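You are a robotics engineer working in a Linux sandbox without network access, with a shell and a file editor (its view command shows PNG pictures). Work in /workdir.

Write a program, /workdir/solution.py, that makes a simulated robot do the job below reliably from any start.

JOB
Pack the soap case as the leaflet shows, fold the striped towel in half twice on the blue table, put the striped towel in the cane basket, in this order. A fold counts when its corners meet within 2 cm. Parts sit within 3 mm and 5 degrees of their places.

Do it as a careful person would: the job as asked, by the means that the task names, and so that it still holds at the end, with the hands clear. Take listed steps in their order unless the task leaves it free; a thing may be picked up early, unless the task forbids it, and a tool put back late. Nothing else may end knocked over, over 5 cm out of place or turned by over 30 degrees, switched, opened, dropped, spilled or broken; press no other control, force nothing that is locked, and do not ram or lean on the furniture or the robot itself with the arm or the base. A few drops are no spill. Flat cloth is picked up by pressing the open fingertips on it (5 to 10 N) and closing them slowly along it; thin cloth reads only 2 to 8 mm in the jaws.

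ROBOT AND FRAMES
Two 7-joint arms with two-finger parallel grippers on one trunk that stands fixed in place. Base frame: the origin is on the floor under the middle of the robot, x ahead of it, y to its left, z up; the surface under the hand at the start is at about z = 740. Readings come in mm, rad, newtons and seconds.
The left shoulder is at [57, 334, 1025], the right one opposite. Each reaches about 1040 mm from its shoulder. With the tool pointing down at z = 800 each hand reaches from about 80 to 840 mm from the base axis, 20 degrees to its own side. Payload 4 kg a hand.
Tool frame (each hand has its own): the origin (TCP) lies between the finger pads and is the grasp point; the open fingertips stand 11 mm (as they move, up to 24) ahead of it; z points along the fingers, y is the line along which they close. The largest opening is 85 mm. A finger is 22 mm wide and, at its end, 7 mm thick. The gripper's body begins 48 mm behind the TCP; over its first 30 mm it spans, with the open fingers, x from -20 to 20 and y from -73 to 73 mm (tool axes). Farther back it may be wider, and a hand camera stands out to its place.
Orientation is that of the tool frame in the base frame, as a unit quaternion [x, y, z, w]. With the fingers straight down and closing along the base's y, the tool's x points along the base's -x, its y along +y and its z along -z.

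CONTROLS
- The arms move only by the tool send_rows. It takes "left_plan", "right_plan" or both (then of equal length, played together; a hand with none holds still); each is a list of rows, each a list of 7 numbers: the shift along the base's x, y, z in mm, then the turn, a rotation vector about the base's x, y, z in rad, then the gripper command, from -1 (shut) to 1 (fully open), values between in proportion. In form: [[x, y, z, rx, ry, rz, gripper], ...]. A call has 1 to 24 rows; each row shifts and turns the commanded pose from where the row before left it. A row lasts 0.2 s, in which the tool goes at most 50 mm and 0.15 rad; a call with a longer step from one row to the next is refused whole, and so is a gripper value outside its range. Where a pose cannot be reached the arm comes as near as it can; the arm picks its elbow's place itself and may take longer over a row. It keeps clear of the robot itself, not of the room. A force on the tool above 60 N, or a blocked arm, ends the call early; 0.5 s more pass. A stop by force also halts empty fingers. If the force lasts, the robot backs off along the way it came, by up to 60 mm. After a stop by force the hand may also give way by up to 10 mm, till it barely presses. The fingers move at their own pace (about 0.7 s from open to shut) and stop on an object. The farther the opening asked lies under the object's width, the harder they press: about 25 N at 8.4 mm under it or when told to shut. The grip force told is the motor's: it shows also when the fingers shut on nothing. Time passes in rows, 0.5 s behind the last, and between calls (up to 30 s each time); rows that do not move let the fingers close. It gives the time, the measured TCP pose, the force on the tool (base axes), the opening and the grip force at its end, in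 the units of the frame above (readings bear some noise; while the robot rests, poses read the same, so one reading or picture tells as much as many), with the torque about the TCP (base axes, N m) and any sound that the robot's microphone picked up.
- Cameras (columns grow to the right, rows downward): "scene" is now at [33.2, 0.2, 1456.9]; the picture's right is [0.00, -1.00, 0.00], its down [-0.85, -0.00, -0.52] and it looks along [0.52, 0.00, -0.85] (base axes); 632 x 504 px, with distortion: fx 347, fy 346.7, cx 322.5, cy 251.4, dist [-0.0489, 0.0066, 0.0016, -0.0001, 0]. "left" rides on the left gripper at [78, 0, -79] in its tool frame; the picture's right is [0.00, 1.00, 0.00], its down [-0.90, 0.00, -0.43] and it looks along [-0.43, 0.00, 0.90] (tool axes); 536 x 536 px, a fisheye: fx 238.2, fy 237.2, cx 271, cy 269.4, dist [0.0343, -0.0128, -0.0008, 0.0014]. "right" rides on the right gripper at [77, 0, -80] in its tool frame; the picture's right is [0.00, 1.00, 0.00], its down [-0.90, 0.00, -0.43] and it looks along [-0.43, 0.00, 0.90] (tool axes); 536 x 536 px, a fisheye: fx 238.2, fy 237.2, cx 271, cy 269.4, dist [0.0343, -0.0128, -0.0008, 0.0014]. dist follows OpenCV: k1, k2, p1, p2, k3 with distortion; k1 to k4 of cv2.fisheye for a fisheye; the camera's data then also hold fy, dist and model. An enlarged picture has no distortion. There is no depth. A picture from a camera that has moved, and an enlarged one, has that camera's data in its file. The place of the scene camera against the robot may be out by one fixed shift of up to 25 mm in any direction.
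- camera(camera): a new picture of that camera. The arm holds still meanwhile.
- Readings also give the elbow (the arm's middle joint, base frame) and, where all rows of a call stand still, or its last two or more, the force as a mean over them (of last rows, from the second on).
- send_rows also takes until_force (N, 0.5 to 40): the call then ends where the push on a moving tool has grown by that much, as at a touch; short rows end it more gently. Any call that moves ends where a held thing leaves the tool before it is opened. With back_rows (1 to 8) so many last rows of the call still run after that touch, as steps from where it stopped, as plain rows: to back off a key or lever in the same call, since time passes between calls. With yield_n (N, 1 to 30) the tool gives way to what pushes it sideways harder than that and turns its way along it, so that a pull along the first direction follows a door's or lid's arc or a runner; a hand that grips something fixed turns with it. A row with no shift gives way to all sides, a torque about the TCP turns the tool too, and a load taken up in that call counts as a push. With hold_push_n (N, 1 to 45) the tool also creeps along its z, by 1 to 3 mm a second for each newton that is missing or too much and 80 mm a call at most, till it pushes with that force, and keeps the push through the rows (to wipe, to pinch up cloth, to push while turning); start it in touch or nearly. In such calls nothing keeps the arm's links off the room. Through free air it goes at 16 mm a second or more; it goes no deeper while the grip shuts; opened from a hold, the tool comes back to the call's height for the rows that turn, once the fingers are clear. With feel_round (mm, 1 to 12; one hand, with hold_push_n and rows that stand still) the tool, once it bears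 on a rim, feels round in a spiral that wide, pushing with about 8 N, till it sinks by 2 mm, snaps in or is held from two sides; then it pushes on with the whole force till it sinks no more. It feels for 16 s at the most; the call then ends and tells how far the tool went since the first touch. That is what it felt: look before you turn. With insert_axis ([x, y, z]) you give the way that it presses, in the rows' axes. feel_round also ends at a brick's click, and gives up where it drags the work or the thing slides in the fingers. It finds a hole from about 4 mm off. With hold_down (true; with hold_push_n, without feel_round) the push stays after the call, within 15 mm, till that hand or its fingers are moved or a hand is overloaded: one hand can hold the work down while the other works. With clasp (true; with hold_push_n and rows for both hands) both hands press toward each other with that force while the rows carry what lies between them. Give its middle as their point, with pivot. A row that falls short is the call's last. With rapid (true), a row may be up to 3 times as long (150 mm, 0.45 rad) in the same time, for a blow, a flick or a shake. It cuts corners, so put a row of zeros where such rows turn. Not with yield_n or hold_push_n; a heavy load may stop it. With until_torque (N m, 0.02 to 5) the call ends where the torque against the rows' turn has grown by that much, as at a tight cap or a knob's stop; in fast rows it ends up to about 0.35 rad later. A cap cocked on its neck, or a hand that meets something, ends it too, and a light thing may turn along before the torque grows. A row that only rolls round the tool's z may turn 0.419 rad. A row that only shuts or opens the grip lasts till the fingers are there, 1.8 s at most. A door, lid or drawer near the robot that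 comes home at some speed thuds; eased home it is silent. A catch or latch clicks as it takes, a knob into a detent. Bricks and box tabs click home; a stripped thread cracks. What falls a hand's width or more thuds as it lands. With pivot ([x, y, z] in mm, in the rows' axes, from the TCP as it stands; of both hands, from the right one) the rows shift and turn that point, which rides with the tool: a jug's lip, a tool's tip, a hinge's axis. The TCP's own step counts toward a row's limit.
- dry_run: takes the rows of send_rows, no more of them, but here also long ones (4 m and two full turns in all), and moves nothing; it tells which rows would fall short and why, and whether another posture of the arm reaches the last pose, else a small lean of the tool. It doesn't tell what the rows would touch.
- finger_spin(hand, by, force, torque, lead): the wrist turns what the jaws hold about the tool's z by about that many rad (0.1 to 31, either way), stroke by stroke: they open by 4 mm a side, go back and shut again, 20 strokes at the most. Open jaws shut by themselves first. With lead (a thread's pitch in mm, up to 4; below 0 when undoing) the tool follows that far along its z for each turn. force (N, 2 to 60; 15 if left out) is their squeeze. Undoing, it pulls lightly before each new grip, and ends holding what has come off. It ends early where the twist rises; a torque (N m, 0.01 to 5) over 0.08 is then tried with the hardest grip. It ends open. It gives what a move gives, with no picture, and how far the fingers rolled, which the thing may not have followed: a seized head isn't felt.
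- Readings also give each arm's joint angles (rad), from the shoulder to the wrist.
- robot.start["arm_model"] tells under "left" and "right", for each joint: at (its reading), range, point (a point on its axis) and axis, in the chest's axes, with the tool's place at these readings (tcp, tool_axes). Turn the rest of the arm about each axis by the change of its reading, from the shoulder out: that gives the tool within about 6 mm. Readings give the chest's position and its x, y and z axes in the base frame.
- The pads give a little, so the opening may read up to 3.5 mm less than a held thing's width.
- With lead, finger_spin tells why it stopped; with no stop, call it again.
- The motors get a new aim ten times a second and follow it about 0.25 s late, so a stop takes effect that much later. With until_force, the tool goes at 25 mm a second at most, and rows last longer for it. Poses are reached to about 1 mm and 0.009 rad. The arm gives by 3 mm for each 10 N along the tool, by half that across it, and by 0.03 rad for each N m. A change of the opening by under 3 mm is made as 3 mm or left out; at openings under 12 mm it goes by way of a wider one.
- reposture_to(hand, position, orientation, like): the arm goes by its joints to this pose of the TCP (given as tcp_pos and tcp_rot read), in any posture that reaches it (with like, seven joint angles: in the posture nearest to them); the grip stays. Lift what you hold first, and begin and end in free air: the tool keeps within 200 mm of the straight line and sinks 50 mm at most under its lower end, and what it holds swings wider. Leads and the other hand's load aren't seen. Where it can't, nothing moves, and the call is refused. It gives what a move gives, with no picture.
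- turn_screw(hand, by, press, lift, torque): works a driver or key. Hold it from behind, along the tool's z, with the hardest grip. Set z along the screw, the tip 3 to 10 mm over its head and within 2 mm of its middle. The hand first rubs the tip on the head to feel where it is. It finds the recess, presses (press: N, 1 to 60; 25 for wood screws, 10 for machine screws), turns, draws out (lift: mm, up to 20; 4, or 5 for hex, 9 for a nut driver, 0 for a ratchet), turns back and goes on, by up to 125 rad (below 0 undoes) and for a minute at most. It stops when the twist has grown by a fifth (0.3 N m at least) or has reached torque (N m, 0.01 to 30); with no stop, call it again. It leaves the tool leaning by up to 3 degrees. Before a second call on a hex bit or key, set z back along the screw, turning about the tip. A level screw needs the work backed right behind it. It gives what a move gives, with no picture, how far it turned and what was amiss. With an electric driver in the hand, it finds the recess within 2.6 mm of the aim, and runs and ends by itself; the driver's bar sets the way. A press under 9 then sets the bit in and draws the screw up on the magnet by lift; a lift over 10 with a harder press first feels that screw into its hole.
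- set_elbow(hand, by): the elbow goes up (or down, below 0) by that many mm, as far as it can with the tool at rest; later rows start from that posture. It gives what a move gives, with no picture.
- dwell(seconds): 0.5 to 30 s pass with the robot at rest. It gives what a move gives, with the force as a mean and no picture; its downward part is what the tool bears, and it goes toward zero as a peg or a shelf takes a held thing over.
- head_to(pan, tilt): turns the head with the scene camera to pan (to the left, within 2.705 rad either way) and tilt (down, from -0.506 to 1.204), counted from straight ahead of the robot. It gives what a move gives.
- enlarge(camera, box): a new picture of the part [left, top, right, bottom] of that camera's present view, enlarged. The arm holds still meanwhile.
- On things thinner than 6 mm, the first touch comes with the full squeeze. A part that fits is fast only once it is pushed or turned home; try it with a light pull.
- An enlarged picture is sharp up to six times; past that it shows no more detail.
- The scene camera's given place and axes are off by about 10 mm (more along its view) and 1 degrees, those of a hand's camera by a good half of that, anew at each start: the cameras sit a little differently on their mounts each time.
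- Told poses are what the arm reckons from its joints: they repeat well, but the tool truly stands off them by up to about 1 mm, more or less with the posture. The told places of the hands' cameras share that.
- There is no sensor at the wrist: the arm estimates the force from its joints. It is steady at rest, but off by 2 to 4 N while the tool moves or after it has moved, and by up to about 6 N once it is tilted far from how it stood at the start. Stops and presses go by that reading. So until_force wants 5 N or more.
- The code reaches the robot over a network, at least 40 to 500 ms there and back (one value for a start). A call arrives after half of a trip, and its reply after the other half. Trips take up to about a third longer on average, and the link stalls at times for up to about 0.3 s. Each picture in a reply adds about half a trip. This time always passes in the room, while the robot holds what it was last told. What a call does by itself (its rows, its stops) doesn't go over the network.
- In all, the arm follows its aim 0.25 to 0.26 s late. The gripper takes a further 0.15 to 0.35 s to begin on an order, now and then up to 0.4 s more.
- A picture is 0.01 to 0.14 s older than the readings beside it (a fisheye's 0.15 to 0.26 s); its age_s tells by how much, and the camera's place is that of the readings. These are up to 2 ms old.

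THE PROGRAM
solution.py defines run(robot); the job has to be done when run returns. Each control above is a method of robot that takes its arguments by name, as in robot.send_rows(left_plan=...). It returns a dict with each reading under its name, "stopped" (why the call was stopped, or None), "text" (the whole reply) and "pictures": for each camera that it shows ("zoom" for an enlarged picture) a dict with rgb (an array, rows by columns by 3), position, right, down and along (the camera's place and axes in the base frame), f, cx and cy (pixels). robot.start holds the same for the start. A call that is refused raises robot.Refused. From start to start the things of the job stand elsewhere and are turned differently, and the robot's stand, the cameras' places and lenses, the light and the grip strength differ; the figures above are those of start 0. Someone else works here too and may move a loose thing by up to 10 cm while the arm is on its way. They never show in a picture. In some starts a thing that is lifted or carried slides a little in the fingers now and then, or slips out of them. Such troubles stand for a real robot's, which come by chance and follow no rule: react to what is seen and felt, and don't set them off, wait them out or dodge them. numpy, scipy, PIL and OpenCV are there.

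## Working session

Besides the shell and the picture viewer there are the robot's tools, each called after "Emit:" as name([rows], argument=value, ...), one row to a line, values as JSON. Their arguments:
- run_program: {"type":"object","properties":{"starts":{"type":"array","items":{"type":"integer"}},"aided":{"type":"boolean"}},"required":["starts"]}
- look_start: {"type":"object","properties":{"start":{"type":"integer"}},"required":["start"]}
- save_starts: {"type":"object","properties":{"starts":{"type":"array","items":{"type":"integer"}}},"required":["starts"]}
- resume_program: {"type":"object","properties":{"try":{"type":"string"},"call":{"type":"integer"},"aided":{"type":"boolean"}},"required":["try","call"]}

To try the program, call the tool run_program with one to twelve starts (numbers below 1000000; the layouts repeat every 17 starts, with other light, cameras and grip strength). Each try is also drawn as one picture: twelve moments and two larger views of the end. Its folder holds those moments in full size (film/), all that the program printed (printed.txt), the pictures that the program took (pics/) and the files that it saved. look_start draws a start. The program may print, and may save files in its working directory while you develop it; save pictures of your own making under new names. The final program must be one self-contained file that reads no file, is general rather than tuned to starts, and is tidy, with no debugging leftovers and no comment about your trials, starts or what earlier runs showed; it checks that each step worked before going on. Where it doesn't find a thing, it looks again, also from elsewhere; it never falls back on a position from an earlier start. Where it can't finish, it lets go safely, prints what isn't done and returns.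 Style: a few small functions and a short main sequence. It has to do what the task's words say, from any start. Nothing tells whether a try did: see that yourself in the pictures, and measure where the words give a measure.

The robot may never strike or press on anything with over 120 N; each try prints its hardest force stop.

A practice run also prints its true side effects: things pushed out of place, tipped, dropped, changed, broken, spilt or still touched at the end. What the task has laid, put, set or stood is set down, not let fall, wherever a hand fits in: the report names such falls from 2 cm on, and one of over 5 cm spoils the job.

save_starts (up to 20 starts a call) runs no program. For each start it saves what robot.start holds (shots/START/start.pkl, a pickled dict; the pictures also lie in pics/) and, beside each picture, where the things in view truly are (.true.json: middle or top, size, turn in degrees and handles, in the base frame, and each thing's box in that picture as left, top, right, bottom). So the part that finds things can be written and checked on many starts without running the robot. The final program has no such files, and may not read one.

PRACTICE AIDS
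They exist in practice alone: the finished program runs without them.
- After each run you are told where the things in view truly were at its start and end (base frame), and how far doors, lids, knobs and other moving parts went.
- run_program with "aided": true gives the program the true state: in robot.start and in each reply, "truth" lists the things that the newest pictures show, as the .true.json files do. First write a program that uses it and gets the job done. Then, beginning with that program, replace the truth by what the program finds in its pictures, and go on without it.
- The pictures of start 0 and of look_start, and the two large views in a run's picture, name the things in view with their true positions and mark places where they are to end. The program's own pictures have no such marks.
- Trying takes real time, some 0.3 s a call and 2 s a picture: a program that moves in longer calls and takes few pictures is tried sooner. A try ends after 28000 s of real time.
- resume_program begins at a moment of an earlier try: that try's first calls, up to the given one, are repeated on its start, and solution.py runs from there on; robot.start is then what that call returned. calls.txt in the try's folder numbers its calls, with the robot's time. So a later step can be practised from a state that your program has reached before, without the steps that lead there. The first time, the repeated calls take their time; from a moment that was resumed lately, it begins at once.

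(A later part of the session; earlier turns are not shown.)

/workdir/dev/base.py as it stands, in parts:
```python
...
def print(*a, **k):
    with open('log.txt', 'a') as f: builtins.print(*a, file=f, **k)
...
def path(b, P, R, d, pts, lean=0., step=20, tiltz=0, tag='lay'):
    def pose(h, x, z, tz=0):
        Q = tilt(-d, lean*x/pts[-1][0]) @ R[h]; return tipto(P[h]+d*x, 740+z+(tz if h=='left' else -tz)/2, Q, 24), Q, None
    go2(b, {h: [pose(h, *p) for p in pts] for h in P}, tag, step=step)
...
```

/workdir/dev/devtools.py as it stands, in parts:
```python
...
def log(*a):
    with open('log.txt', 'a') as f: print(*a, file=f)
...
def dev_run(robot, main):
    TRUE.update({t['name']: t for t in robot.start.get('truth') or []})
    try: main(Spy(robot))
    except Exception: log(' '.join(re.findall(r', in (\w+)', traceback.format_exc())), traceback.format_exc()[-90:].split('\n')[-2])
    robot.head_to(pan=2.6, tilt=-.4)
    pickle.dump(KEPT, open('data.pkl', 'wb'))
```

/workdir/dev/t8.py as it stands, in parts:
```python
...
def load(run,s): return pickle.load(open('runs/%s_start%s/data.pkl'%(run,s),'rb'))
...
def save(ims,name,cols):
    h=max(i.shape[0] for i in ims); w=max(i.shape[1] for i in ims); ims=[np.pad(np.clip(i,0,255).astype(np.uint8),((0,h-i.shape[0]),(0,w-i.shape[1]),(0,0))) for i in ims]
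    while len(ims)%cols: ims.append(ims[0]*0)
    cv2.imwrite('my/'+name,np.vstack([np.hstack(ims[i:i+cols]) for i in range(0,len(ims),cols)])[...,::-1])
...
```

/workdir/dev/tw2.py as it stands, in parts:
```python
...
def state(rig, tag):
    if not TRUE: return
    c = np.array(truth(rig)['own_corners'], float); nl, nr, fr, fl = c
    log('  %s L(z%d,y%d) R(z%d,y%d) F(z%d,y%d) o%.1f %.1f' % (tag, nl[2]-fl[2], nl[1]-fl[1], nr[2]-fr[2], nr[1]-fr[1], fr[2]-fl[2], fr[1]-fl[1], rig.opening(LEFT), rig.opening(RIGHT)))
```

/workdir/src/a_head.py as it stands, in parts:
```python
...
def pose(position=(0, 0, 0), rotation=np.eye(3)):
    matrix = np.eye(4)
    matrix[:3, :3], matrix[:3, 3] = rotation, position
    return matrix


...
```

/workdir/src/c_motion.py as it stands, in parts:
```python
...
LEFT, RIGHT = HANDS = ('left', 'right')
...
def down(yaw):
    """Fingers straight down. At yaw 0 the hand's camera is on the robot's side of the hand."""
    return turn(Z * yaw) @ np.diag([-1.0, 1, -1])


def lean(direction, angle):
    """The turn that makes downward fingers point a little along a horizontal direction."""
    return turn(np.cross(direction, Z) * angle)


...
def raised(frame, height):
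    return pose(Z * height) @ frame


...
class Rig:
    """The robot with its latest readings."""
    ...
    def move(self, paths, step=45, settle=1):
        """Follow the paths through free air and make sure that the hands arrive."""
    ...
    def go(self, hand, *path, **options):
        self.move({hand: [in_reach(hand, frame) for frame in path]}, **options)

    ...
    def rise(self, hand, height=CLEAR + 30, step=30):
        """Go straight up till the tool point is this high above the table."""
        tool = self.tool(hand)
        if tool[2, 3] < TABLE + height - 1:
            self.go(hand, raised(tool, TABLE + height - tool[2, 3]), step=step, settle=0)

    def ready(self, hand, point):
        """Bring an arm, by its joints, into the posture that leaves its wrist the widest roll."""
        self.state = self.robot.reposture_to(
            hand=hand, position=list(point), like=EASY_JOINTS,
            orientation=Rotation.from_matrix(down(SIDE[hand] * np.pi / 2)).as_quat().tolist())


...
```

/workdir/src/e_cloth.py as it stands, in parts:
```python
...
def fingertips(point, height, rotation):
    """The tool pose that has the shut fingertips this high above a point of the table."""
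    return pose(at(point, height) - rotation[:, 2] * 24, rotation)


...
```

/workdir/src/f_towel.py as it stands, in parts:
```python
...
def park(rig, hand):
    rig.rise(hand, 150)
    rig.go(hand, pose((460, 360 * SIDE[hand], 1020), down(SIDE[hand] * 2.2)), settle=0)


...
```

```bash
cd /workdir; cat src/a_head.py src/c_motion.py src/e_cloth.py
```

```text
"""Pack the soap case, fold the striped towel twice and put it in the cane basket.

Lengths are mm and angles rad, in the robot's base frame. A pose is a 4x4 matrix.
"""
import re
from collections import namedtuple
from itertools import product

import cv2
import numpy as np
from scipy.ndimage import gaussian_filter1d
from scipy.optimize import least_squares
from scipy.spatial.transform import Rotation

TABLE = 740.0
X, Y, Z = np.eye(3)


class Trouble(Exception):
    """A step did not work."""


# ---------------------------------------------------------------- geometry

def turn(vector):
    return Rotation.from_rotvec(vector).as_matrix()


def pose(position=(0, 0, 0), rotation=np.eye(3)):
    matrix = np.eye(4)
    matrix[:3, :3], matrix[:3, 3] = rotation, position
    return matrix


def at(point, height=0.0):
    """The point that lies this high over the table, above the given one."""
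    return np.array([point[0], point[1], TABLE + height])


def standing(point, yaw, height=0.0):
    return pose(at(point, height), turn(Z * yaw))


def apply(frame, points):
    return np.asarray(points, float) @ frame[:3, :3].T + frame[:3, 3]


def nudge(frame, step):
    """Shift and turn a frame by six numbers given in its own axes."""
    return frame @ pose(step[:3], turn(step[3:]))


def heading(vector):
    return np.arctan2(vector[1], vector[0])


def flat(vector):
    return np.array([vector[0], vector[1], 0.0]) / np.hypot(vector[0], vector[1])


def wrap(angle, period=2 * np.pi):
    return (angle + period / 2) % period - period / 2


def apart(a, b):
    """Horizontal distance of two poses."""
    return np.linalg.norm(a[:2, 3] - b[:2, 3])


def outline(length, width, height, radius=0.0):
    """Points round a level rectangle whose corners are rounded off."""
    points = []
    for quarter, (a, b) in enumerate(((1, 1), (-1, 1), (-1, -1), (1, -1))):
        for angle in (quarter + np.linspace(0, 1, 9 if radius else 1)) * np.pi / 2:
            points.append((a * (length / 2 - radius) + radius * np.cos(angle),
                           b * (width / 2 - radius) + radius * np.sin(angle), height))
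    return points


def solid(length, width, radius, *levels):
    """A convex body from its outline at several (height, inset) levels."""
    return [point for height, inset in levels
            for point in outline(length - 2 * inset, width - 2 * inset, height, max(radius - inset, 0))]


# ---------------------------------------------------------------- moving

LEFT, RIGHT = HANDS = ('left', 'right')
SIDE = {LEFT: 1, RIGHT: -1}
SHOULDER = {hand: np.array([57, 334 * SIDE[hand], 1025]) for hand in HANDS}
CAMERA = np.array([78.0, 0, -79])
EASY_JOINTS = [-.36, .37, -.6, 1.62, .22, 1.21, 1.29]
CLEAR = 75  # nothing that lies on the table reaches this high


def down(yaw):
    """Fingers straight down. At yaw 0 the hand's camera is on the robot's side of the hand."""
    return turn(Z * yaw) @ np.diag([-1.0, 1, -1])


def lean(direction, angle):
    """The turn that makes downward fingers point a little along a horizontal direction."""
    return turn(np.cross(direction, Z) * angle)


def tips_ahead(opening):
    return np.sqrt(57.15 ** 2 - (opening / 2 - 4.9) ** 2) - 32


def hand_yaw(hand, frame):
    """The yaw as in down(), counted through the range that this wrist can roll."""
    return SIDE[hand] * ((SIDE[hand] * heading(-frame[:3, 0]) + .3) % (2 * np.pi) - .3)


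def raised(frame, height):
    return pose(Z * height) @ frame


def in_reach(hand, frame):
    """The same place, with the fingers leaning outward as far as the arm needs to get there."""
    shoulder, point = SHOULDER[hand], frame[:3, 3]
    for angle in np.arange(0, .8, .01):
        rotation = lean(flat(point - shoulder), angle) @ frame[:3, :3]
        if np.linalg.norm(point - 310 * rotation[:, 2] - shoulder) < 719:
            break
    return pose(point, rotation)


class Rig:
    """The robot with its latest readings."""

    def __init__(self, robot):
        self.robot, self.state = robot, robot.start
        self.asked = {hand: 85.0 for hand in HANDS}
        self.mount = {name: np.zeros(6) for name in (LEFT, RIGHT, 'scene')}
        self.table = {}

    def tool(self, hand):
        return pose(self.state[hand + '_tcp_pos'], Rotation.from_quat(self.state[hand + '_tcp_rot']).as_matrix())

    def opening(self, hand):
        return self.state[hand + '_opening']

    def look(self, camera=LEFT):
        picture = self.robot.camera(camera=camera)['pictures'][camera]
        view = View(picture, self.mount[camera], self.table.get(camera))
        self.table[camera] = view.table
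        keep(self, camera, picture)  # dev
        return view

    def closer(self, view, points):
        """An enlarged picture of these points of the left hand's present view."""
        pixels = view.project(points)
        middle, half = (pixels.min(0) + pixels.max(0)) / 2, np.ptp(pixels, axis=0).max() / 2 + 8
        box = np.clip(np.r_[middle - half, middle + half], 0, len(view.rgb) - 1)
        picture = self.robot.enlarge(camera=LEFT, box=[int(x) for x in box])['pictures']['zoom']
        keep(self, 'zoom', picture)  # dev
        return View(picture, self.mount[LEFT], view.table)

    def row(self, hand, shift=(0, 0, 0), spin=(0, 0, 0)):
        return [float(x) for x in (*shift, *spin, np.clip(self.asked[hand] / 42.5 - 1, -1, 1))]

    def play(self, plans, **options):
        """Send the rows of one or both hands. Gives the reason if they were stopped."""
        for first in range(0, len(next(iter(plans.values()))), 24):
            rows = {hand + '_plan': plan[first:first + 24] for hand, plan in plans.items()}
            self.state = self.robot.send_rows(**rows, **options)
            if self.state['stopped']:
                'changed by as much' in self.state['stopped'] or log('    stop', self.state['stopped'][:70])  # dev
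                return self.state['stopped']
        return None

    def plan(self, paths, step, settle):
        """Rows that take each hand through its list of poses, all hands in time with each other."""
        plans = {hand: [] for hand in paths}
        now = {hand: self.tool(hand) for hand in paths}
        for goals in zip(*paths.values()):
            legs = {}
            for hand, goal in zip(paths, goals):
                roll = hand_yaw(hand, goal) - hand_yaw(hand, now[hand])
                tilt = Rotation.from_matrix(goal[:3, :3] @ (turn(Z * roll) @ now[hand][:3, :3]).T).as_rotvec()
                legs[hand] = goal[:3, 3] - now[hand][:3, 3], roll, tilt
                now[hand] = goal
            count = int(max(1 + max(np.linalg.norm(shift) / step, np.hypot(roll, np.linalg.norm(tilt)) / .14)
                            for shift, roll, tilt in legs.values()))
            for hand, (shift, roll, tilt) in legs.items():
                turns = [turn(turn(Z * roll * (s - 1)) @ tilt * s) @ turn(Z * roll * s) for s in np.linspace(0, 1, count + 1)]
                plans[hand] += [self.row(hand, shift / count, Rotation.from_matrix(b @ a.T).as_rotvec())
                                for a, b in zip(turns, turns[1:])]
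        return {hand: rows + [self.row(hand)] * settle for hand, rows in plans.items()}

    def move(self, paths, step=45, settle=1):
        """Follow the paths through free air and make sure that the hands arrive."""
        for _ in range(2):
            stop = self.play(self.plan(paths, step, settle))
            paths = {hand: path[-1:] for hand, path in paths.items()}
            if stop and 'left the tool' not in stop:
                break
            if not stop and all(np.linalg.norm((self.tool(hand) - goal)[:3, 3]) < 15 for hand, (goal,) in paths.items()):
                return
            stop or why(self, paths)  # dev
        raise Trouble(f'the {" or the ".join(paths)} hand did not get to its place')

    def go(self, hand, *path, **options):
        self.move({hand: [in_reach(hand, frame) for frame in path]}, **options)

    def feel(self, hand, goal, step=5, force=7):
        """Go slowly toward a pose till something is touched. Gives the height that was still missing."""
        self.play(self.plan({hand: [goal]}, step, 0), until_force=force)
        return self.tool(hand)[2, 3] - goal[2, 3]

    def jaws(self, opening, *hands, rows=3):
        self.asked.update({hand: opening for hand in hands})
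        self.play({hand: [self.row(hand)] * rows for hand in hands})

    def rise(self, hand, height=CLEAR + 30, step=30):
        """Go straight up till the tool point is this high above the table."""
        tool = self.tool(hand)
        if tool[2, 3] < TABLE + height - 1:
            self.go(hand, raised(tool, TABLE + height - tool[2, 3]), step=step, settle=0)

    def ready(self, hand, point):
        """Bring an arm, by its joints, into the posture that leaves its wrist the widest roll."""
        self.state = self.robot.reposture_to(
            hand=hand, position=list(point), like=EASY_JOINTS,
            orientation=Rotation.from_matrix(down(SIDE[hand] * np.pi / 2)).as_quat().tolist())


def camera_over(point, height, yaw):
    """The tool pose that puts the hand's camera this high above a point of the table."""
    return pose(at(point, height) - down(yaw) @ CAMERA, down(yaw))


# ---------------------------------------------------------------- handling cloth

def fingertips(point, height, rotation):
    """The tool pose that has the shut fingertips this high above a point of the table."""
    return pose(at(point, height) - rotation[:, 2] * 24, rotation)


def press(rig, plans, force):
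    """Play rows while the hands press down. Cloth that springs out of the jaws ends a call; go on from there."""
    while next(iter(plans.values())):
        stop = rig.play(plans, hold_push_n=force)
        if not stop:
            return
        if 'left the tool' not in stop:
            raise Trouble('the fingers met something on the towel')
        done = int(re.search(r'row (\d+)', stop).group(1))
        plans = {hand: rows[done:] for hand, rows in plans.items()}


def work_jaws(rig, hands, openings, force, creep):
    """Take the jaws through these openings while they press down. With creep, the hand follows one finger."""
    plans = {hand: [] for hand in hands}
    for opening, hand in product(openings, hands):
        shift = creep * (max(rig.asked[hand], 4) - max(opening, 4)) / 2
        rig.asked[hand] = opening
        plans[hand].append(rig.row(hand, shift))
    press(rig, plans, force)


def pinch(rig, cloth, grips, opening, force=7, creep=np.zeros(3)):
    """Press the open fingers on the cloth and close them slowly."""
    rig.asked.update({hand: opening for hand in grips})
    rig.move({hand: [raised(grip, CLEAR)] for hand, grip in grips.items()}, settle=2)
    if not unmoved(rig.look(next(iter(grips))), cloth):
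        raise Trouble('the towel has moved')
    rig.move({hand: [raised(grip, 10)] for hand, grip in grips.items()})
    press(rig, {hand: [rig.row(hand)] * 8 for hand in grips}, force)
    work_jaws(rig, grips, [*np.linspace(opening, 15, round(opening / 6 - 1.5))[1:], 0, 0, 0, 0], force, creep)
    for _ in range(3):
        if min(rig.state[hand + '_grip_force'] for hand in grips) > 14:
            break
        rig.play({hand: [rig.row(hand, Z)] + [rig.row(hand)] * 4 for hand in grips})
    log('   pinch', *[(rig.opening(h), rig.state[h + '_grip_force']) for h in grips])  # dev
    if not holding(rig, grips):
        unpinch(rig, grips, opening, force, creep)
        raise Trouble('the fingers did not get hold of the towel')


def unpinch(rig, hands, opening, force, creep):
    """Open the jaws while they press down, which draws the pinched ridge flat again."""
    press(rig, {hand: [rig.row(hand)] * 5 for hand in hands}, force)
    work_jaws(rig, hands, [*np.linspace(16, opening, round(opening / 8 - 1)), opening, opening], force, creep)


def holding(rig, hands):
    return all(rig.opening(hand) > 1.7 for hand in hands)


def check_held(rig, hands):
    if not holding(rig, hands):
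        raise Trouble('the towel has slipped out')


def set_down(rig):
    """Lower what shut jaws may still hold till it is borne, and let go of it."""
    tools = {hand: rig.tool(hand) for hand in HANDS if not rig.asked[hand]}
    if tools:
        drop = min(tool[2, 3] for tool in tools.values()) - TABLE - 30
        onto_table = X * max(0, 450 - min(tool[0, 3] for tool in tools.values())) * (drop > CLEAR)
        paths = {hand: [pose(onto_table) @ tool, pose(onto_table - Z * drop) @ tool] for hand, tool in tools.items()}
        rig.play(rig.plan(paths, 20, 0), until_force=8)
        rig.jaws(min(85, max(map(rig.opening, tools)) + 35), *tools)
    for hand in HANDS:
        rig.rise(hand, 150)


def crease(point, yaw, height=0.0, tilt=0.0):
    """The frame of a held crease: y runs along it, x is the way it is laid; tilt makes the fingertips trail."""
    return pose(at(point, height), turn(Z * yaw) @ lean(-X, tilt))


def carry(rig, grips, start, frames, **options):
    """Take the hands, which hold the cloth at grips, along with a frame that goes from start through frames."""
    rig.move({hand: [frame @ np.linalg.inv(start) @ grip for frame in frames] for hand, grip in grips.items()},
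             **{'step': 20, **options})


def hands_off(rig, grips, start, point, yaw, tilt):
    """Open the jaws round the crease that they have brought to this point, and lift them off it."""
    rig.jaws(38, *grips, rows=4)
    carry(rig, grips, start, [crease(point + turn(Z * yaw) @ X * 20, yaw, 30, tilt), crease(point, yaw, 150)], step=25)
```

```bash
cd /workdir; cat dev/m11.py dev/v.py; cat dev/t8.py | head -60; cat dev/tl.sh; cat dev/build.sh dev/final.sh; ls runs | tail -15
```

```text
def S(rig, along, tag):
    t = truth(rig); c = np.array(t['own_corners'], float); d = (c - c.mean(0)) @ along
    return '%s %d(%d,%d,%d) x%d z%d' % (tag, spread(c), *np.round(d[1:] - d[0]), (c.mean(0) - T['b'][:3, 3]) @ along, t['centre'][2] - 745)
def shot(rig, tag):
    rig.rise(RIGHT, 90); rig.go(RIGHT, in_reach(RIGHT, fingertips(apply(T['b'], (-40, 75, 0)), 75, down(heading(T['b'][:, 0]) - np.pi / 2))), settle=2); rig.look(RIGHT); KEPT[-1]['tag'] = tag
_lay = lay_in_basket
def lay_in_basket(rig, held, basket):
    T['b'] = basket; T['o'] = rig.opening(RIGHT); return _lay(rig, held, basket)
def draw_flat(rig, corners, along, pull):
    def tips(x, y, height):
        return in_reach(RIGHT, fingertips(corners + along * x + np.cross(Z, along) * y, height, down(heading(along) - np.pi / 2)))
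    L = [S(rig, along, 'dn')]
    rig.jaws(50, RIGHT, rows=5); rig.rise(RIGHT, 90); rig.asked[RIGHT] = 25; L.append(S(rig, along, 'air')); shot(rig, 'air')
    x, y, F, pull = T['pull']
    rig.move({RIGHT: [tips(x, y, 66), tips(x, y, 20)]}, step=30)
    press(rig, {RIGHT: [rig.row(RIGHT)] * 8 + [rig.row(RIGHT, along * pull / 10)] * 10 + [rig.row(RIGHT)]}, F)
    rig.rise(RIGHT, 60); L.append(S(rig, along, 'pull')); rig.asked[RIGHT] = 14; shot(rig, 'pull')
    for x in (85, 60, 35, 10):
        rig.move({RIGHT: [tips(x, 5, 42), tips(x, 5, 22)]}, settle=0); rig.feel(RIGHT, tips(x, 5, 10), step=5); rig.move({RIGHT: [tips(x, 5, 42)]}, settle=0)
    L.append(S(rig, along, 'pat')); shot(rig, 'pat')
    log('RES', CORNER_GRIP[0], T['pull'], 'o', T['o'], '|'.join(L))
    rig.rise(RIGHT)
CORNER_GRIP = (84, 10, 24)
_pinch = pinch
def pinch(rig, cloth, grips, opening, force=7, creep=np.zeros(3)): return _pinch(rig, cloth, grips, opening, 14 if force > 10 else force, creep)
def main(robot):
    rig = Rig(robot); V = START//17 % 12; T.update(variant(V))
    rig.ready(RIGHT, (420, -380, 1040)); rig.ready(LEFT, (520, 340, 1040))
    calibrate(rig, {}); stow_towel(rig, fold_towel(rig))
def run(robot): dev_run(robot, main)
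P = [(60,-22,7,64),(75,-10,7,55),(60,0,12,64)]
def variant(V): return dict(pull=P[V%3])
import pickle,glob,sys,time
exec(open('src/a_head.py').read()); exec(open('src/b_vision.py').read()); log=print
def getview(k): return View(k['pic'],k['mount'] if k['cam']=='left' else np.zeros(6),k['table'][k['cam']])
def load(run,s): return pickle.load(open('runs/%s_start%s/data.pkl'%(run,s),'rb'))
def top(v,c,hx,hy,s=1,z=2): return v.sample(grid(standing(c,0,z),hx,hy,s))[::-1,::-1]
def mark(im,c,hx,hy,s,p,col=(0,255,0)): cv2.circle(im,(int((hy-(p[1]-c[1]))/s),int((hx-(p[0]-c[0]))/s)),2,col,-1)
def save(ims,name,cols):
    h=max(i.shape[0] for i in ims); w=max(i.shape[1] for i in ims); ims=[np.pad(np.clip(i,0,255).astype(np.uint8),((0,h-i.shape[0]),(0,w-i.shape[1]),(0,0))) for i in ims]
    while len(ims)%cols: ims.append(ims[0]*0)
    cv2.imwrite('my/'+name,np.vstack([np.hstack(ims[i:i+cols]) for i in range(0,len(ims),cols)])[...,::-1])
import json
def pics(run,s):
    out=[]
    for f in sorted(glob.glob('runs/%s_start%s/pics/*.png'%(run,s))):
        p=json.load(open(f[:-3]+'json')); p['rgb']=cv2.imread(f)[...,::-1].copy(); p['name']=f.split('/')[-1][:-4]; out.append(p)
    return out
def offline_mount(P):
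    "mount and table colour from the first pictures of an unaided try"
    L=[p for p in P if p['name'].endswith('left') and not p['name'].startswith('000')]; table=View(L[0]).table; S=[]
    for p in L[1:6]:
        v=View(p,np.zeros(6),table)
        if v.frame[2,3]>TABLE+260: continue
        f=measure(v,STRAINER,at(v.frame[:3,3]),130); h=f is not None and strainer_holes(v,f)
        if h: S.append((v,*h))
        if len(S)==3: break
    return fit_mount(S)[0],table
#!/bin/bash
# one line per start for towel runs
for d in $(ls -d /workdir/runs/$1_start* | sort -t t -k3 -V); do f=$d/log.txt
echo "${d##*start} $(grep -v '^mount\|^ ' $f | head -1 | cut -c1-40) |$(grep ' hang ' $f | tail -1 | sed 's/.*hang//') |$(grep ' fold2' $f | sed 's/.*fold2//; s/,-*[0-9]*)/)/g; s/ [NF][LR]//g; s/top.*S/S/') | $(grep pinch $f | tail -1 | sed 's/.*pinch//') $(grep hang3 $f | sed 's/.*S/S/')$(grep END $f | sed 's/.*END//; s/,-*[0-9]*)/)/g; s/ [NF][LR]//g; s/ top/ t/') $(grep -h 'TROUBLE\|dev_run\|STOPPED' $f | cut -c1-90)"; done
#!/bin/bash
# dev build: sources + dev tools + given files (the last one defines main/run)
cd /workdir; cat src/[a-z]_*.py dev/devtools.py dev/tw2.py $@ > solution.py; python3 -c "exec(open('solution.py').read())"
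#!/bin/bash
cd /workdir; cat src/[a-z]_*.py | grep -v '# dev$' | python3 -c "
import re,sys
print(re.sub(r'\n{4,}','\n\n\n',sys.stdin.read()).strip())" > solution.py; python3 -c "exec(open('solution.py').read())"; python3 -m pyflakes solution.py 2>&1 | head; wc solution.py
062_start4856
062_start4876
062_start4879
063_start4902
063_start4922
063_start4942
063_start4962
063_start4965
063_start4985
063_start5005
063_start5025
063_start5045
063_start5065
063_start5068
063_start5088
```

```bash
cd /workdir
grep -h RES runs/063_start*/log.txt | cut -c1-220
cat > dev/t30.py <<'E'
exec(open('dev/t8.py').read())
ims=[]
for s in sys.argv[2:]:
    D=load(sys.argv[1],s)
    for k in D:
        if k['tag'] in('air','pull'):
            im=k['pic']['rgb'][40:400,90:450].copy(); cv2.putText(im,s+k['tag'],(5,20),0,.6,(255,255,0),2); ims.append(im)
save(ims,'a1.png',4)
E
python3 dev/t30.py 063 4922 4965 5005 5065 4902 4942
```

```text
RES 84 (60, -22, 7, 64) o 6.9 dn 10(-1,2,1) x-77 z10|air 13(-10,-7,-3) x-96 z9|pull 15(-13,-7,-8) x-60 z7|pat 15(-6,-2,-3) x-75 z6
RES 84 (75, -10, 7, 55) o 8.1 dn 16(-4,0,0) x-63 z11|air 39(-38,-33,-16) x-83 z10|pull 37(-36,-36,-31) x-66 z8|pat 44(-44,-41,-38) x-76 z7
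RES 84 (60, 0, 12, 64) o 6.5 dn 18(13,12,13) x-77 z13|air 16(8,9,12) x-96 z12|pull 17(8,10,9) x-72 z6|pat 15(5,5,4) x-77 z5
RES 84 (60, -22, 7, 64) o 8.3 dn 10(-2,0,-1) x-79 z11|air 15(-14,-11,-2) x-91 z10|pull 11(3,-2,-2) x-76 z4|pat 11(3,-2,-1) x-77 z4
RES 84 (75, -10, 7, 55) o 8.0 dn 9(-5,-1,0) x-42 z11|air 25(-25,-11,-11) x-53 z9|pull 22(-19,-11,-6) x-49 z7|pat 22(-22,-22,-12) x-55 z5
RES 84 (60, 0, 12, 64) o 12.1 dn 26(-2,-10,-11) x-74 z9|air 25(-8,-16,-12) x-94 z9|pull 25(-2,-7,0) x-68 z7|pat 25(-8,-13,-4) x-73 z6
RES 84 (60, -22, 7, 64) o 7.2 dn 12(-7,-1,0) x-67 z11|air 24(-24,-4,-2) x-76 z12|pull 49(-49,-22,-16) x-32 z11|pat 73(-69,-72,-14) x-57 z9
RES 84 (75, -10, 7, 55) o 7.1 dn 9(-3,-3,0) x-76 z9|air 8(-8,-6,-2) x-90 z9|pull 14(-12,-9,-6) x-74 z7|pat 10(-5,-5,-3) x-87 z5
RES 84 (60, 0, 12, 64) o 8.4 dn 11(-2,0,0) x-79 z11|air 14(-6,-5,-1) x-96 z11|pull 12(-6,-3,-2) x-75 z7|pat 13(-3,-2,0) x-87 z5
RES 84 (60, -22, 7, 64) o 14.0 dn 13(-1,0,1) x-69 z14|air 27(-24,-6,-4) x-98 z12|pull 16(-7,-10,3) x-98 z5|pat 16(-6,-10,4) x-99 z5
RES 84 (75, -10, 7, 55) o 7.2 dn 8(-3,-1,-1) x-78 z9|air 12(-9,-6,-2) x-90 z9|pull 13(-7,-1,-1) x-83 z4|pat 14(-6,0,0) x-85 z4
RES 84 (60, 0, 12, 64) o 7.9 dn 9(-1,2,3) x-76 z9|air 14(-12,-8,-5) x-111 z8|pull 13(-5,-2,1) x-74 z5|pat 12(-5,-2,1) x-76 z5
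```

View /workdir/my/a1.png

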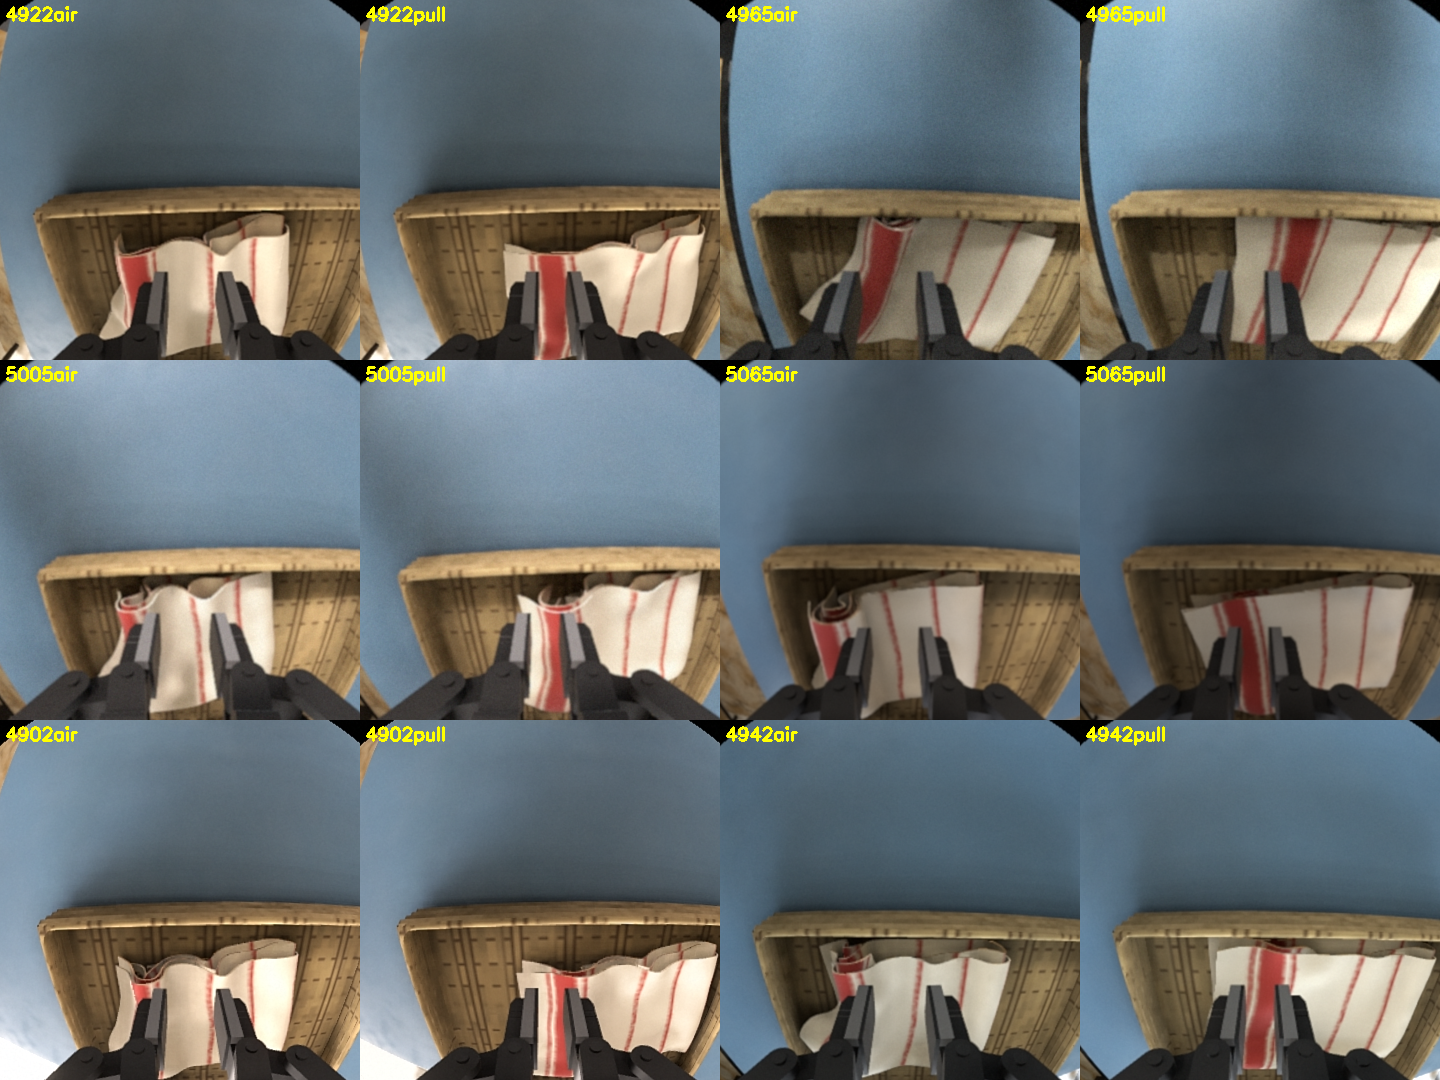

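```bash
cd /workdir; ls runs/063_start4902 runs/063_start4902/film; python3 -c "
import pickle; s=pickle.load(open('shots/0/start.pkl','rb')) if __import__('os').path.exists('shots/0/start.pkl') else None
import numpy as np
if s:
  for j in s['arm_model']['right']['joints'] if 'joints' in s['arm_model']['right'] else s['arm_model']['right']: print(j)
"; cat dev/devtools.py dev/tw2.py | cut -c1-220
```

```text
runs/063_start4902:
calls.txt
data.pkl
film
film.png
log.txt
pics
printed.txt
solution.py

runs/063_start4902/film:
00_0s.png
01_27s.png
02_45s.png
03_66s.png
04_81s.png
05_107s.png
06_120s.png
07_136s.png
08_159s.png
09_175s.png
10_196s.png
11_219s.png
at
range
point
axis
slides
tcp
tool_axes
# ---- dev tools
import os, pickle, traceback
START = int(os.getcwd().split('start')[-1].split('_')[0]) if '_start' in os.getcwd() else 0
KEPT = []; TRUE = {}
NAMES = {'soap case': 'copper soap case', 'lid': 'copper case lid', 'strainer': 'soap strainer'}
def log(*a):
    with open('log.txt', 'a') as f: print(*a, file=f)
def keep(rig, camera, picture):
    import inspect
    KEPT.append(dict(tag='/'.join(f.function for f in inspect.stack()[2:5]), cam=camera, pic=picture, tool={h: rig.tool(h) for h in HANDS}, mount=rig.mount[LEFT], table=dict(rig.table), time=rig.state['time'], opening=ri
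def sound(rig):
    return [l for l in rig.state['text'].split('\n') if 'sound' in l.lower() or 'click' in l.lower() or 'thud' in l.lower()]
def note(rig, tag, part, frame, before=None):
    KEPT[-1]['notes'].append((tag, part.name, frame))
    t = TRUE.get(NAMES.get(part.name, part.name)); s = ''
    if t: s += ' true%s' % (frame[:2, 3] - t['centre'][:2]).round(1)
    if before is not None: s += ' moved%s %.2f' % ((frame - before)[:2, 3].round(1), np.degrees(wrap(heading(frame[:, 0]) - heading(before[:, 0]), np.pi)))
    log('%.0f' % rig.state['time'], tag, part.name, s)
def report(rig, part, place, frame):
    c, t = TRUE.get('copper soap case'), TRUE.get(NAMES.get(part.name, part.name)); s = ''
    if c and t: s = 'true %s foot %d yaw %d tilt %d' % ((turn(-Z * heading(place[:, 0])) @ (np.array(t['centre']) - c['centre']))[:2].round(1), t['foot_top_z'][0], (t['yaw'] - c['yaw'] + 90) % 180 - 90, t['tilt'])
    log('   =>', part.name, None if frame is None else (np.linalg.inv(place) @ frame)[:3, 3].round(1), frame is not None and round(misplaced(place, frame), 2), s)
def inhand(rig, part, want, seen, met):
    d = np.linalg.inv(want) @ seen; t = TRUE.get(NAMES.get(part.name, part.name)); s = ''
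    KEPT[-1]['notes'].append(('inhand', part.name, want))
    if t: s = 'true %s tilt %d' % ((apply(np.linalg.inv(want), t['centre']) - Z * t['size'][2] / 2).round(1), t['tilt'])
    log('   in hand', d[:3, 3].round(1), np.degrees(Rotation.from_matrix(d[:3, :3]).as_rotvec()).round(1), round(met, 2), s)
def why(rig, paths):
    rows = rig.plan({h: p[-1:] for h, p in paths.items()}, 45, 0)
    log('  WHY', rig.robot.dry_run(**{h + '_plan': r[:24] for h, r in rows.items()})['text'][:330].replace('\n', ' '))
    for h in paths: log('     ', h, np.round(rig.state[h + '_tcp_pos']), paths[h][-1][:3, 3].round(), np.round(rig.state[h + '_joint angles'], 2))
class Spy:
    def __init__(self, robot): self.r = robot; self.start = robot.start; self.Refused = robot.Refused
    def __getattr__(self, name):
        def call(**kw):
            r = getattr(self.r, name)(**kw)
            if name in ('camera', 'enlarge'): TRUE.update({t['name']: t for t in r.get('truth') or []})
            return r
        return call
def dev_run(robot, main):
    TRUE.update({t['name']: t for t in robot.start.get('truth') or []})
    try: main(Spy(robot))
    except Exception: log(' '.join(re.findall(r', in (\w+)', traceback.format_exc())), traceback.format_exc()[-90:].split('\n')[-2])
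    robot.head_to(pan=2.6, tilt=-.4)
    pickle.dump(KEPT, open('data.pkl', 'wb'))
T = {}
def truth(rig, name='striped towel'):
    rig.robot.camera(camera='scene'); return TRUE.get(name)
def spread(c): return round(max(np.linalg.norm(p-q) for p in c for q in c))
def rel(rig, tag, yaw=0):
    if not TRUE: return
    t = truth(rig); c = np.array(t['own_corners'], float); m = c.mean(0); d = turn(Z*yaw)@X; e = np.cross(Z, d)
    log('  %d' % rig.state['time'], tag, ' '.join('%s(%d,%d,%d)' % (n, round((p-m)@d), round((p-m)@e), p[2]-741) for n, p in zip(('NL','NR','FR','FL'), c)), 'top', int(t['top_z']-741), 'S', spread(c))
def seen(rig, shape, frame, cloth):
    s = '%s %.2f' % (shape.name[-5:], spot.score)
    if cloth: s += ' size %s n%d' % (cloth.size.round(), len(cloth.edges))
    if TRUE and shape is BASKET: s += ' err %s' % (frame[:2, 3]-TRUE['hamam basket']['top'][:2]).round()
    if cloth and (abs(cloth.size-(shape.length, shape.width)).max() > 5 or len(cloth.edges) < 13) or spot.score < .9: log('  seen', s)
def aimed(rig, k, P):
    if not TRUE: return
    c = np.array(TRUE['striped towel']['own_corners'], float); nl, nr, fr, fl = c; ey = flat(c[0]+c[3]-c[1]-c[2]) if k < 3 else Y; ex = np.cross(ey, Z); M = c.mean(0)
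    W = {1: {LEFT: (fl+nl)/2-ey*16, RIGHT: (fr+nr)/2+ey*4}, 2: {LEFT: ex*(((nl+nr)/2)@ex-10)+ey*(((fr+fl)/2)@ey+2), RIGHT: M+ex*127-ey*6}, 3: {RIGHT: np.array([c[:, 0].max()-4, M[1], 0])}}[k]
    log('   aim err', *[np.round([(P[h]-W[h])@ex, (P[h]-W[h])@ey], 1) for h in P])
def state(rig, tag):
    if not TRUE: return
    c = np.array(truth(rig)['own_corners'], float); nl, nr, fr, fl = c
    log('  %s L(z%d,y%d) R(z%d,y%d) F(z%d,y%d) o%.1f %.1f' % (tag, nl[2]-fl[2], nl[1]-fl[1], nr[2]-fr[2], nr[1]-fr[1], fr[2]-fl[2], fr[1]-fl[1], rig.opening(LEFT), rig.opening(RIGHT)))
```

```bash
cd /workdir; python3 -c "
import pickle; s=pickle.load(open('shots/0/start.pkl','rb'))
import numpy as np
m=s['arm_model']['right']
for k in m: print(k, np.round(np.array(m[k],float),3).tolist())
import cv2
a=[cv2.imread('runs/063_start4902/film/%s.png'%n) for n in ('07_136s','08_159s')]; print(a[0].shape); cv2.imwrite('my/a1.png',np.hstack(a))
"
```

```text
at [0.627, 0.287, -0.148, 1.488, 0.042, 1.37, 2.363]
range [[-3.054, 3.054], [-2.199, 2.199], [-3.054, 3.054], [0.035, 2.531], [-3.054, 3.054], [-2.042, 2.042], [-3.054, 3.054]]
point [[60.0, -330.0, -128.4], [63.2, -334.4, 0.0], [115.0, -304.6, 201.8], [158.7, -265.1, 403.9], [299.8, -117.2, 362.6], [373.6, -44.2, 341.5], [373.5, -44.1, 174.0]]
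axis [[0.0, 0.0, 1.0], [-0.587, 0.81, 0.0], [-0.229, -0.166, -0.959], [-0.695, 0.718, 0.042], [-0.698, -0.688, 0.199], [-0.702, 0.712, 0.0], [0.0, -0.0, 1.0]]
slides [0.0, 0.0, 0.0, 0.0, 0.0, 0.0, 0.0]
tcp [373.4, -44.1, 32.0]
tool_axes [[-1.0, 0.0, 0.0], [0.0, 1.0, 0.0], [-0.0, 0.0, -1.0]]
(400, 640, 3)
```

View /workdir/my/a1.png

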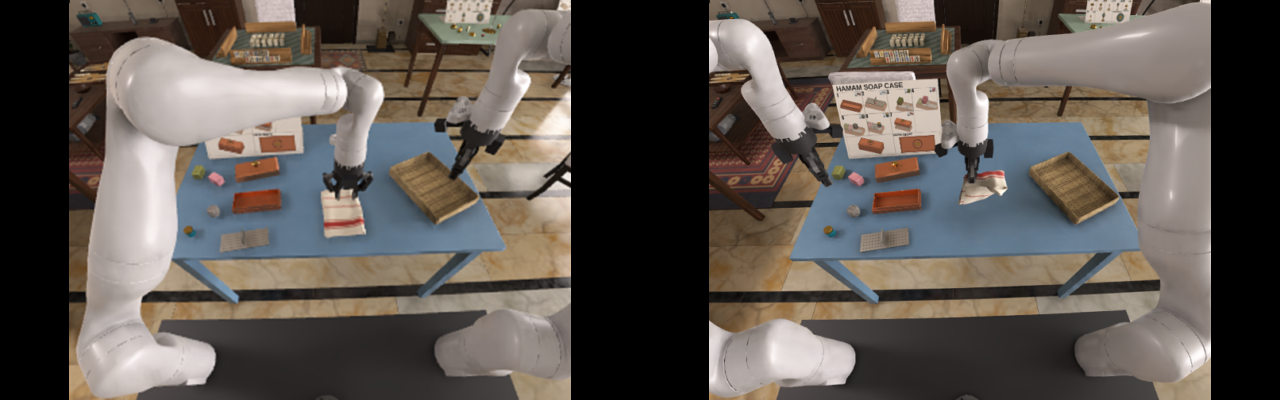

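```bash
cd /workdir; grep -n "^BASKET\|^PACKET\|^STRIP\|^TOWEL" -A1 src/b_vision.py | head -20; cat > dev/m12.py <<'E'
def main(robot):
    rig = Rig(robot)
    rig.ready(RIGHT, (420, -380, 1040)); rig.ready(LEFT, (520, 340, 1040)); park(rig, LEFT)
    for edge in (352, 402):
      for y in (-60, 20, 100):
        for phi in (.3, .5, .7):
            rig.ready(RIGHT, (420, -380, 1040))
            try:
                rig.go(RIGHT, pose((edge + 20, y, 900), down(-np.pi / 2)))
                R = lean(X, np.pi / 2 - phi) @ down(-np.pi / 2)
                g = fingertips((edge - 60, y), 30, R)
                rig.move({RIGHT: [raised(g, 80), g]})
                log(edge, y, phi, 'ok', np.round(rig.state['right_joint angles'], 1), np.round(rig.state['right_elbow']), np.round(rig.state['right_contact_force']))
            except Trouble as t: log(edge, y, phi, 'FAIL')
            try: rig.rise(RIGHT, 150); rig.go(RIGHT, pose((edge + 60, -150, 950), down(-np.pi / 2)))
            except Trouble as t: log('   back FAIL')
def run(robot): dev_run(robot, main)
E
dev/build.sh dev/m12.py
```

```text
14:TOWEL = Part('towel', 'cloth', 283, 401, 1, 0, 0, solid(283, 401, 0, (1, 0)))
15:STRIP = Part('towel folded once', 'cloth', 142, 408, 3, 0, 0, solid(142, 408, 0, (3, 0)))
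16:PACKET = Part('towel folded twice', 'cloth', 200, 143, 6, 0, 0, solid(200, 143, 0, (6, 0)))
17:BASKET = Part('basket', 'cane', 290, 216, 38, 0, 0, solid(290, 216, 12, (38, 0)))
18-HOLES = np.array([(side * (11 + 9.8 * i), 11.16 * j, 6) for side in (1, -1) for i in range(7) for j in range(-2, 3)])
```

Emit:
run_program(starts=[5100], aided=true)

```text
start 5100: the program ran to its end; ended at 319 s after 102 calls; force stops 0; side effects: none; picture: runs/064_start5100/film.png
truly, at the start (base frame, mm): copper soap case middle [551.0, 253.0, 756.0], turned -86.0 degrees; soap strainer middle [434.0, 226.0, 761.0], turned -87.0 degrees; laurel soap middle [609.0, 495.0, 757.0], turned 88.0 degrees; rose soap middle [688.0, 474.0, 757.0], turned 161.0 degrees; pumice stone middle [716.0, 380.0, 757.0], turned -65.0 degrees; henna pot middle [366.0, 207.0, 757.0], turned 81.0 degrees; copper case lid middle [733.0, 247.0, 769.0], turned -90.0 degrees; striped towel middle [547.0, -65.0, 741.0], its own corners [[410.0, 145.0, 748.0], [401.0, -255.0, 741.0], [678.0, -271.0, 741.0], [686.0, 130.0, 741.0]], 100% lying open; blue table top [700.0, -20.0, 740.0], turned -90.0 degrees; hamam basket top [604.0, -418.0, 745.0], turned -89.0 degrees
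truly, at the end (base frame, mm): copper soap case middle [551.0, 253.0, 756.0], turned -86.0 degrees; soap strainer middle [434.0, 226.0, 761.0], turned -87.0 degrees; rose soap middle [688.0, 474.0, 757.0], turned 161.0 degrees; henna pot middle [366.0, 207.0, 757.0], turned 81.0 degrees; copper case lid middle [733.0, 247.0, 769.0], turned -90.0 degrees; striped towel middle [547.0, -65.0, 741.0], its own corners [[410.0, 145.0, 748.0], [401.0, -255.0, 741.0], [678.0, -271.0, 741.0], [686.0, 130.0, 741.0]], 100% lying open; blue table top [700.0, -20.0, 740.0], turned -90.0 degrees; hamam basket top [604.0, -418.0, 745.0], turned -89.0 degrees; cane basket middle [604.0, -418.0, 760.0], turned -89.0 degrees
```

```bash
cd /workdir; cut -c1-260 runs/064_start5100/log.txt | head -70
```

```text
352 -60 0.3 ok [ 2.7  1.7  1.   2.3 -0.4  0.3 -0.1] [-312. -140.  976.] [-1. -1.  0.]
352 -60 0.5 ok [ 1.4  1.2 -0.6  2.4  1.6  1.6 -1.9] [ 151.   49. 1182.] [-2.  0.  0.]
352 -60 0.7 ok [ 1.5  0.9 -0.1  2.4  1.6  1.  -1.8] [  73.   -5. 1292.] [-2.  2.  0.]
  WHY right hand would fall short: row 1, 2, 3 (row 1: the arm would meet the robot's body; short by 5.0 mm and 0.017 rad; no clear posture reaches the last pose from here; it does with the tool turned by [-0.052, 0.192, -0.175] rad about the base axes)
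      right [290.  20. 866.] [269.  20. 777.] [ 1.64  0.74 -0.04  2.18  1.36  1.08 -1.33]
  WHY right hand would fall short: row 1, 2 (row 1: the arm would meet the robot's body; short by 33.0 mm and 0.087 rad; no clear posture reaches the last pose from here; it does with the tool turned by [-0.052, 0.192, -0.175] rad about the base axes)
      right [284.  19. 841.] [269.  20. 777.] [ 1.59  0.88 -0.16  2.17  1.41  1.22 -1.48]
352 20 0.3 FAIL
  WHY right hand would fall short: row 1, 2 (row 1: the arm would meet the robot's body; short by 9.0 mm and 0.0 rad; no clear posture reaches the last pose from here; it does with the tool turned by [0.0, 0.262, 0.0] rad about the base axes)
      right [277.  19. 864.] [271.  20. 782.] [ 1.64  0.74 -0.08  2.18  1.34  1.09 -1.33]
  WHY right hand would fall short: row 1, 2 (row 1: the arm would meet the robot's body; short by 25.0 mm and 0.017 rad; no clear posture reaches the last pose from here; it does with the tool turned by [0.0, 0.262, 0.0] rad about the base axes)
      right [275.  20. 832.] [271.  20. 782.] [ 1.58  0.86 -0.18  2.17  1.41  1.18 -1.46]
352 20 0.5 FAIL
  WHY right hand would fall short: row 1 (row 1: the arm would meet the robot's body; short by 18.0 mm and 0.0 rad; no clear posture reaches the last pose from here; it does with the tool turned by [0.0, 0.262, 0.0] rad about the base axes)
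      right [275.  20. 872.] [275.  20. 890.] [ 1.02  1.13 -1.09  2.16  1.54  1.97 -1.45]
  WHY right hand would fall short: row 1 (row 1: the arm would meet the robot's body; short by 18.0 mm and 0.0 rad; no clear posture reaches the last pose from here; it does with the tool turned by [0.0, 0.262, 0.0] rad about the base axes)
      right [275.  20. 872.] [275.  20. 890.] [ 1.02  1.13 -1.09  2.16  1.54  1.97 -1.45]
   back FAIL
352 20 0.7 ok [ 1.6  0.9 -0.1  2.2  1.4  0.9 -1.4] [  59.  -10. 1298.] [-1.  1. -0.]
352 100 0.3 ok [ 1.6  1.2 -0.3  1.8  1.5  1.6 -1.5] [  64.   65. 1169.] [-2. -2. -1.]
352 100 0.5 ok [ 1.6  1.1 -0.2  1.9  1.4  1.2 -1.4] [  56.   36. 1232.] [-1.  1. -0.]
352 100 0.7 ok [ 1.6  0.9 -0.   1.9  1.3  0.9 -1.2] [  49.    2. 1283.] [-2.  0. -2.]
402 -60 0.3 ok [ 1.4  1.3 -0.3  2.3  1.6  1.6 -2. ] [ 118.   71. 1138.] [-2. -0. -1.]
402 -60 0.5 ok [ 1.5  1.1 -0.1  2.4  1.7  1.2 -1.9] [  76.   39. 1226.] [-3.  0. -1.]
402 -60 0.7 ok [ 1.4  0.9 -0.1  2.4  1.8  1.  -1.8] [ 128.  -12. 1292.] [-1.  1.  1.]
402 20 0.3 ok [ 1.5  1.2 -0.2  2.1  1.6  1.5 -1.7] [  89.   63. 1173.] [-2. -2. -1.]
402 20 0.5 ok [ 1.6  1.   0.   2.1  1.6  1.1 -1.6] [  51.   29. 1245.] [-2.  2. -1.]
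402 20 0.7 ok [ 1.6  0.9  0.2  2.2  1.5  0.7 -1.5] [  52.   -8. 1295.] [-3.  1. -1.]
402 100 0.3 ok [ 1.7  1.2 -0.   1.8  1.5  1.3 -1.4] [  34.   60. 1180.] [-2.  0. -1.]
402 100 0.5 ok [ 1.6  1.   0.   1.9  1.4  1.1 -1.3] [  50.   33. 1237.] [-2.  0. -0.]
402 100 0.7 ok [ 1.6  0.9  0.2  1.9  1.3  0.8 -1.1] [  52.    3. 1282.] [-1.  0. -1.]
```

```bash
cd /workdir; sed -n 1,200p src/b_vision.py | grep -n "def \|^class " ; sed -n '/^def cloth_edge/,$p' src/b_vision.py
```

```text
37:def chroma(rgb):
43:class View:
46:    def __init__(self, picture, mount=np.zeros(6), table=None):
58:    def table_colour(self):
63:    def project(self, points, frame=None):
78:    def sample(self, points):
83:    def share(self, rgb):
95:    def contrast(self, rgb):
99:    def cast(self, points, height=0.0):
105:def grid(frame, half_x, half_y, step):
111:def silhouette(view, hull, frame):
124:def spot(view, part, around, reach):
155:def peak(curves):
162:def varied(frame, free, values):
168:def trace(view, part, frame, free=(0, 1, 5), searches=(8, 4, 2, 1.5), shown=None, on_table=True):
186:        def moved(x):
def cloth_edge(view, point, way, search=25):
    """Where cloth gives way to table on the line that runs outward through this point; None if not near it."""
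    offsets = np.arange(-search - 4, search + 4.1, .5)
    rgb = view.sample(point + offsets[:, None] * way + np.arange(-6, 7, 2)[:, None, None] * np.cross(Z, way))
    has_colour = (rgb.max(-1) > 20) & (rgb[..., 0] < view.white)
    warmth = np.where(has_colour, np.minimum(chroma(rgb)[..., 0] - view.table[0], CREAM), CREAM).mean(0)
    slope = -np.gradient(cv2.GaussianBlur(warmth[None], (13, 1), 2), axis=1)
    index = peak(slope[:, 8:-8])[0][0] + 8
    inside, outside = warmth[int(index) - 7], warmth[int(index) + 7]
    return point + way * (offsets[0] + index / 2) if inside - outside > .15 and inside > CREAM / 2 else None


def fit_cloth(view, shape, frame):
    """Fit a slightly skew rectangle to the cloth's edges near its corners. None if too few of them show."""
    halves = np.array([shape.length, shape.width]) / 2
    for search in (30, 16):
        edges = []
        for axis, side, end, back in product((0, 1), (1, -1), (1, -1), (18, 36)):
            local = np.r_[np.where(np.arange(2) == axis, side * halves, end * (halves - back)), shape.top]
            edges.append((axis, side, cloth_edge(view, apply(frame, local), side * frame[:3, axis], search)))
        edges = [edge for edge in edges if edge[2] is not None]
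        if len(edges) < 12:
            return None

        def misfit(x):
            inverse = np.array([[1, 0, 0], [x[5], 1, 0]]) @ np.linalg.inv(varied(frame, (0, 1, 5), x[:3]))[:3]
            return [side * inverse[axis] @ [*point, 1] - x[3 + axis] for axis, side, point in edges]

        x = least_squares(misfit, np.r_[0, 0, 0, halves, 0], loss='soft_l1', f_scale=2, x_scale='jac').x
        frame, halves = varied(frame, (0, 1, 5), x[:3]), x[3:5]
    return Cloth(frame, 2 * halves, edges)


def unmoved(view, cloth):
    """Whether the cloth's edges, as far as they show, are still where they were measured."""
    axes = [axis for axis, side, point in cloth.edges
            if cloth_edge(view, point, side * cloth.frame[:3, axis], 12) is not None]
    min(axes.count(0), axes.count(1)) < 3 and log('   unmoved', axes.count(0), axes.count(1))  # dev
    return min(axes.count(0), axes.count(1)) >= 2


def stripe_near(view, point, way):
    """The middle of the thin red stripe that crosses the line through this point along way, or None."""
    offsets = np.arange(-20, 20, .5)
    points = point + offsets[:, None] * way + np.arange(-2, 3)[:, None, None] * np.cross(Z, way)
    redness = -chroma(view.sample(points))[..., 1].mean(0, keepdims=True)
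    index, height = peak(cv2.GaussianBlur(redness, (13, 1), 2) - np.median(redness))
    return point + way * (offsets[0] + index[0] / 2) if height[0] > .05 else None
```

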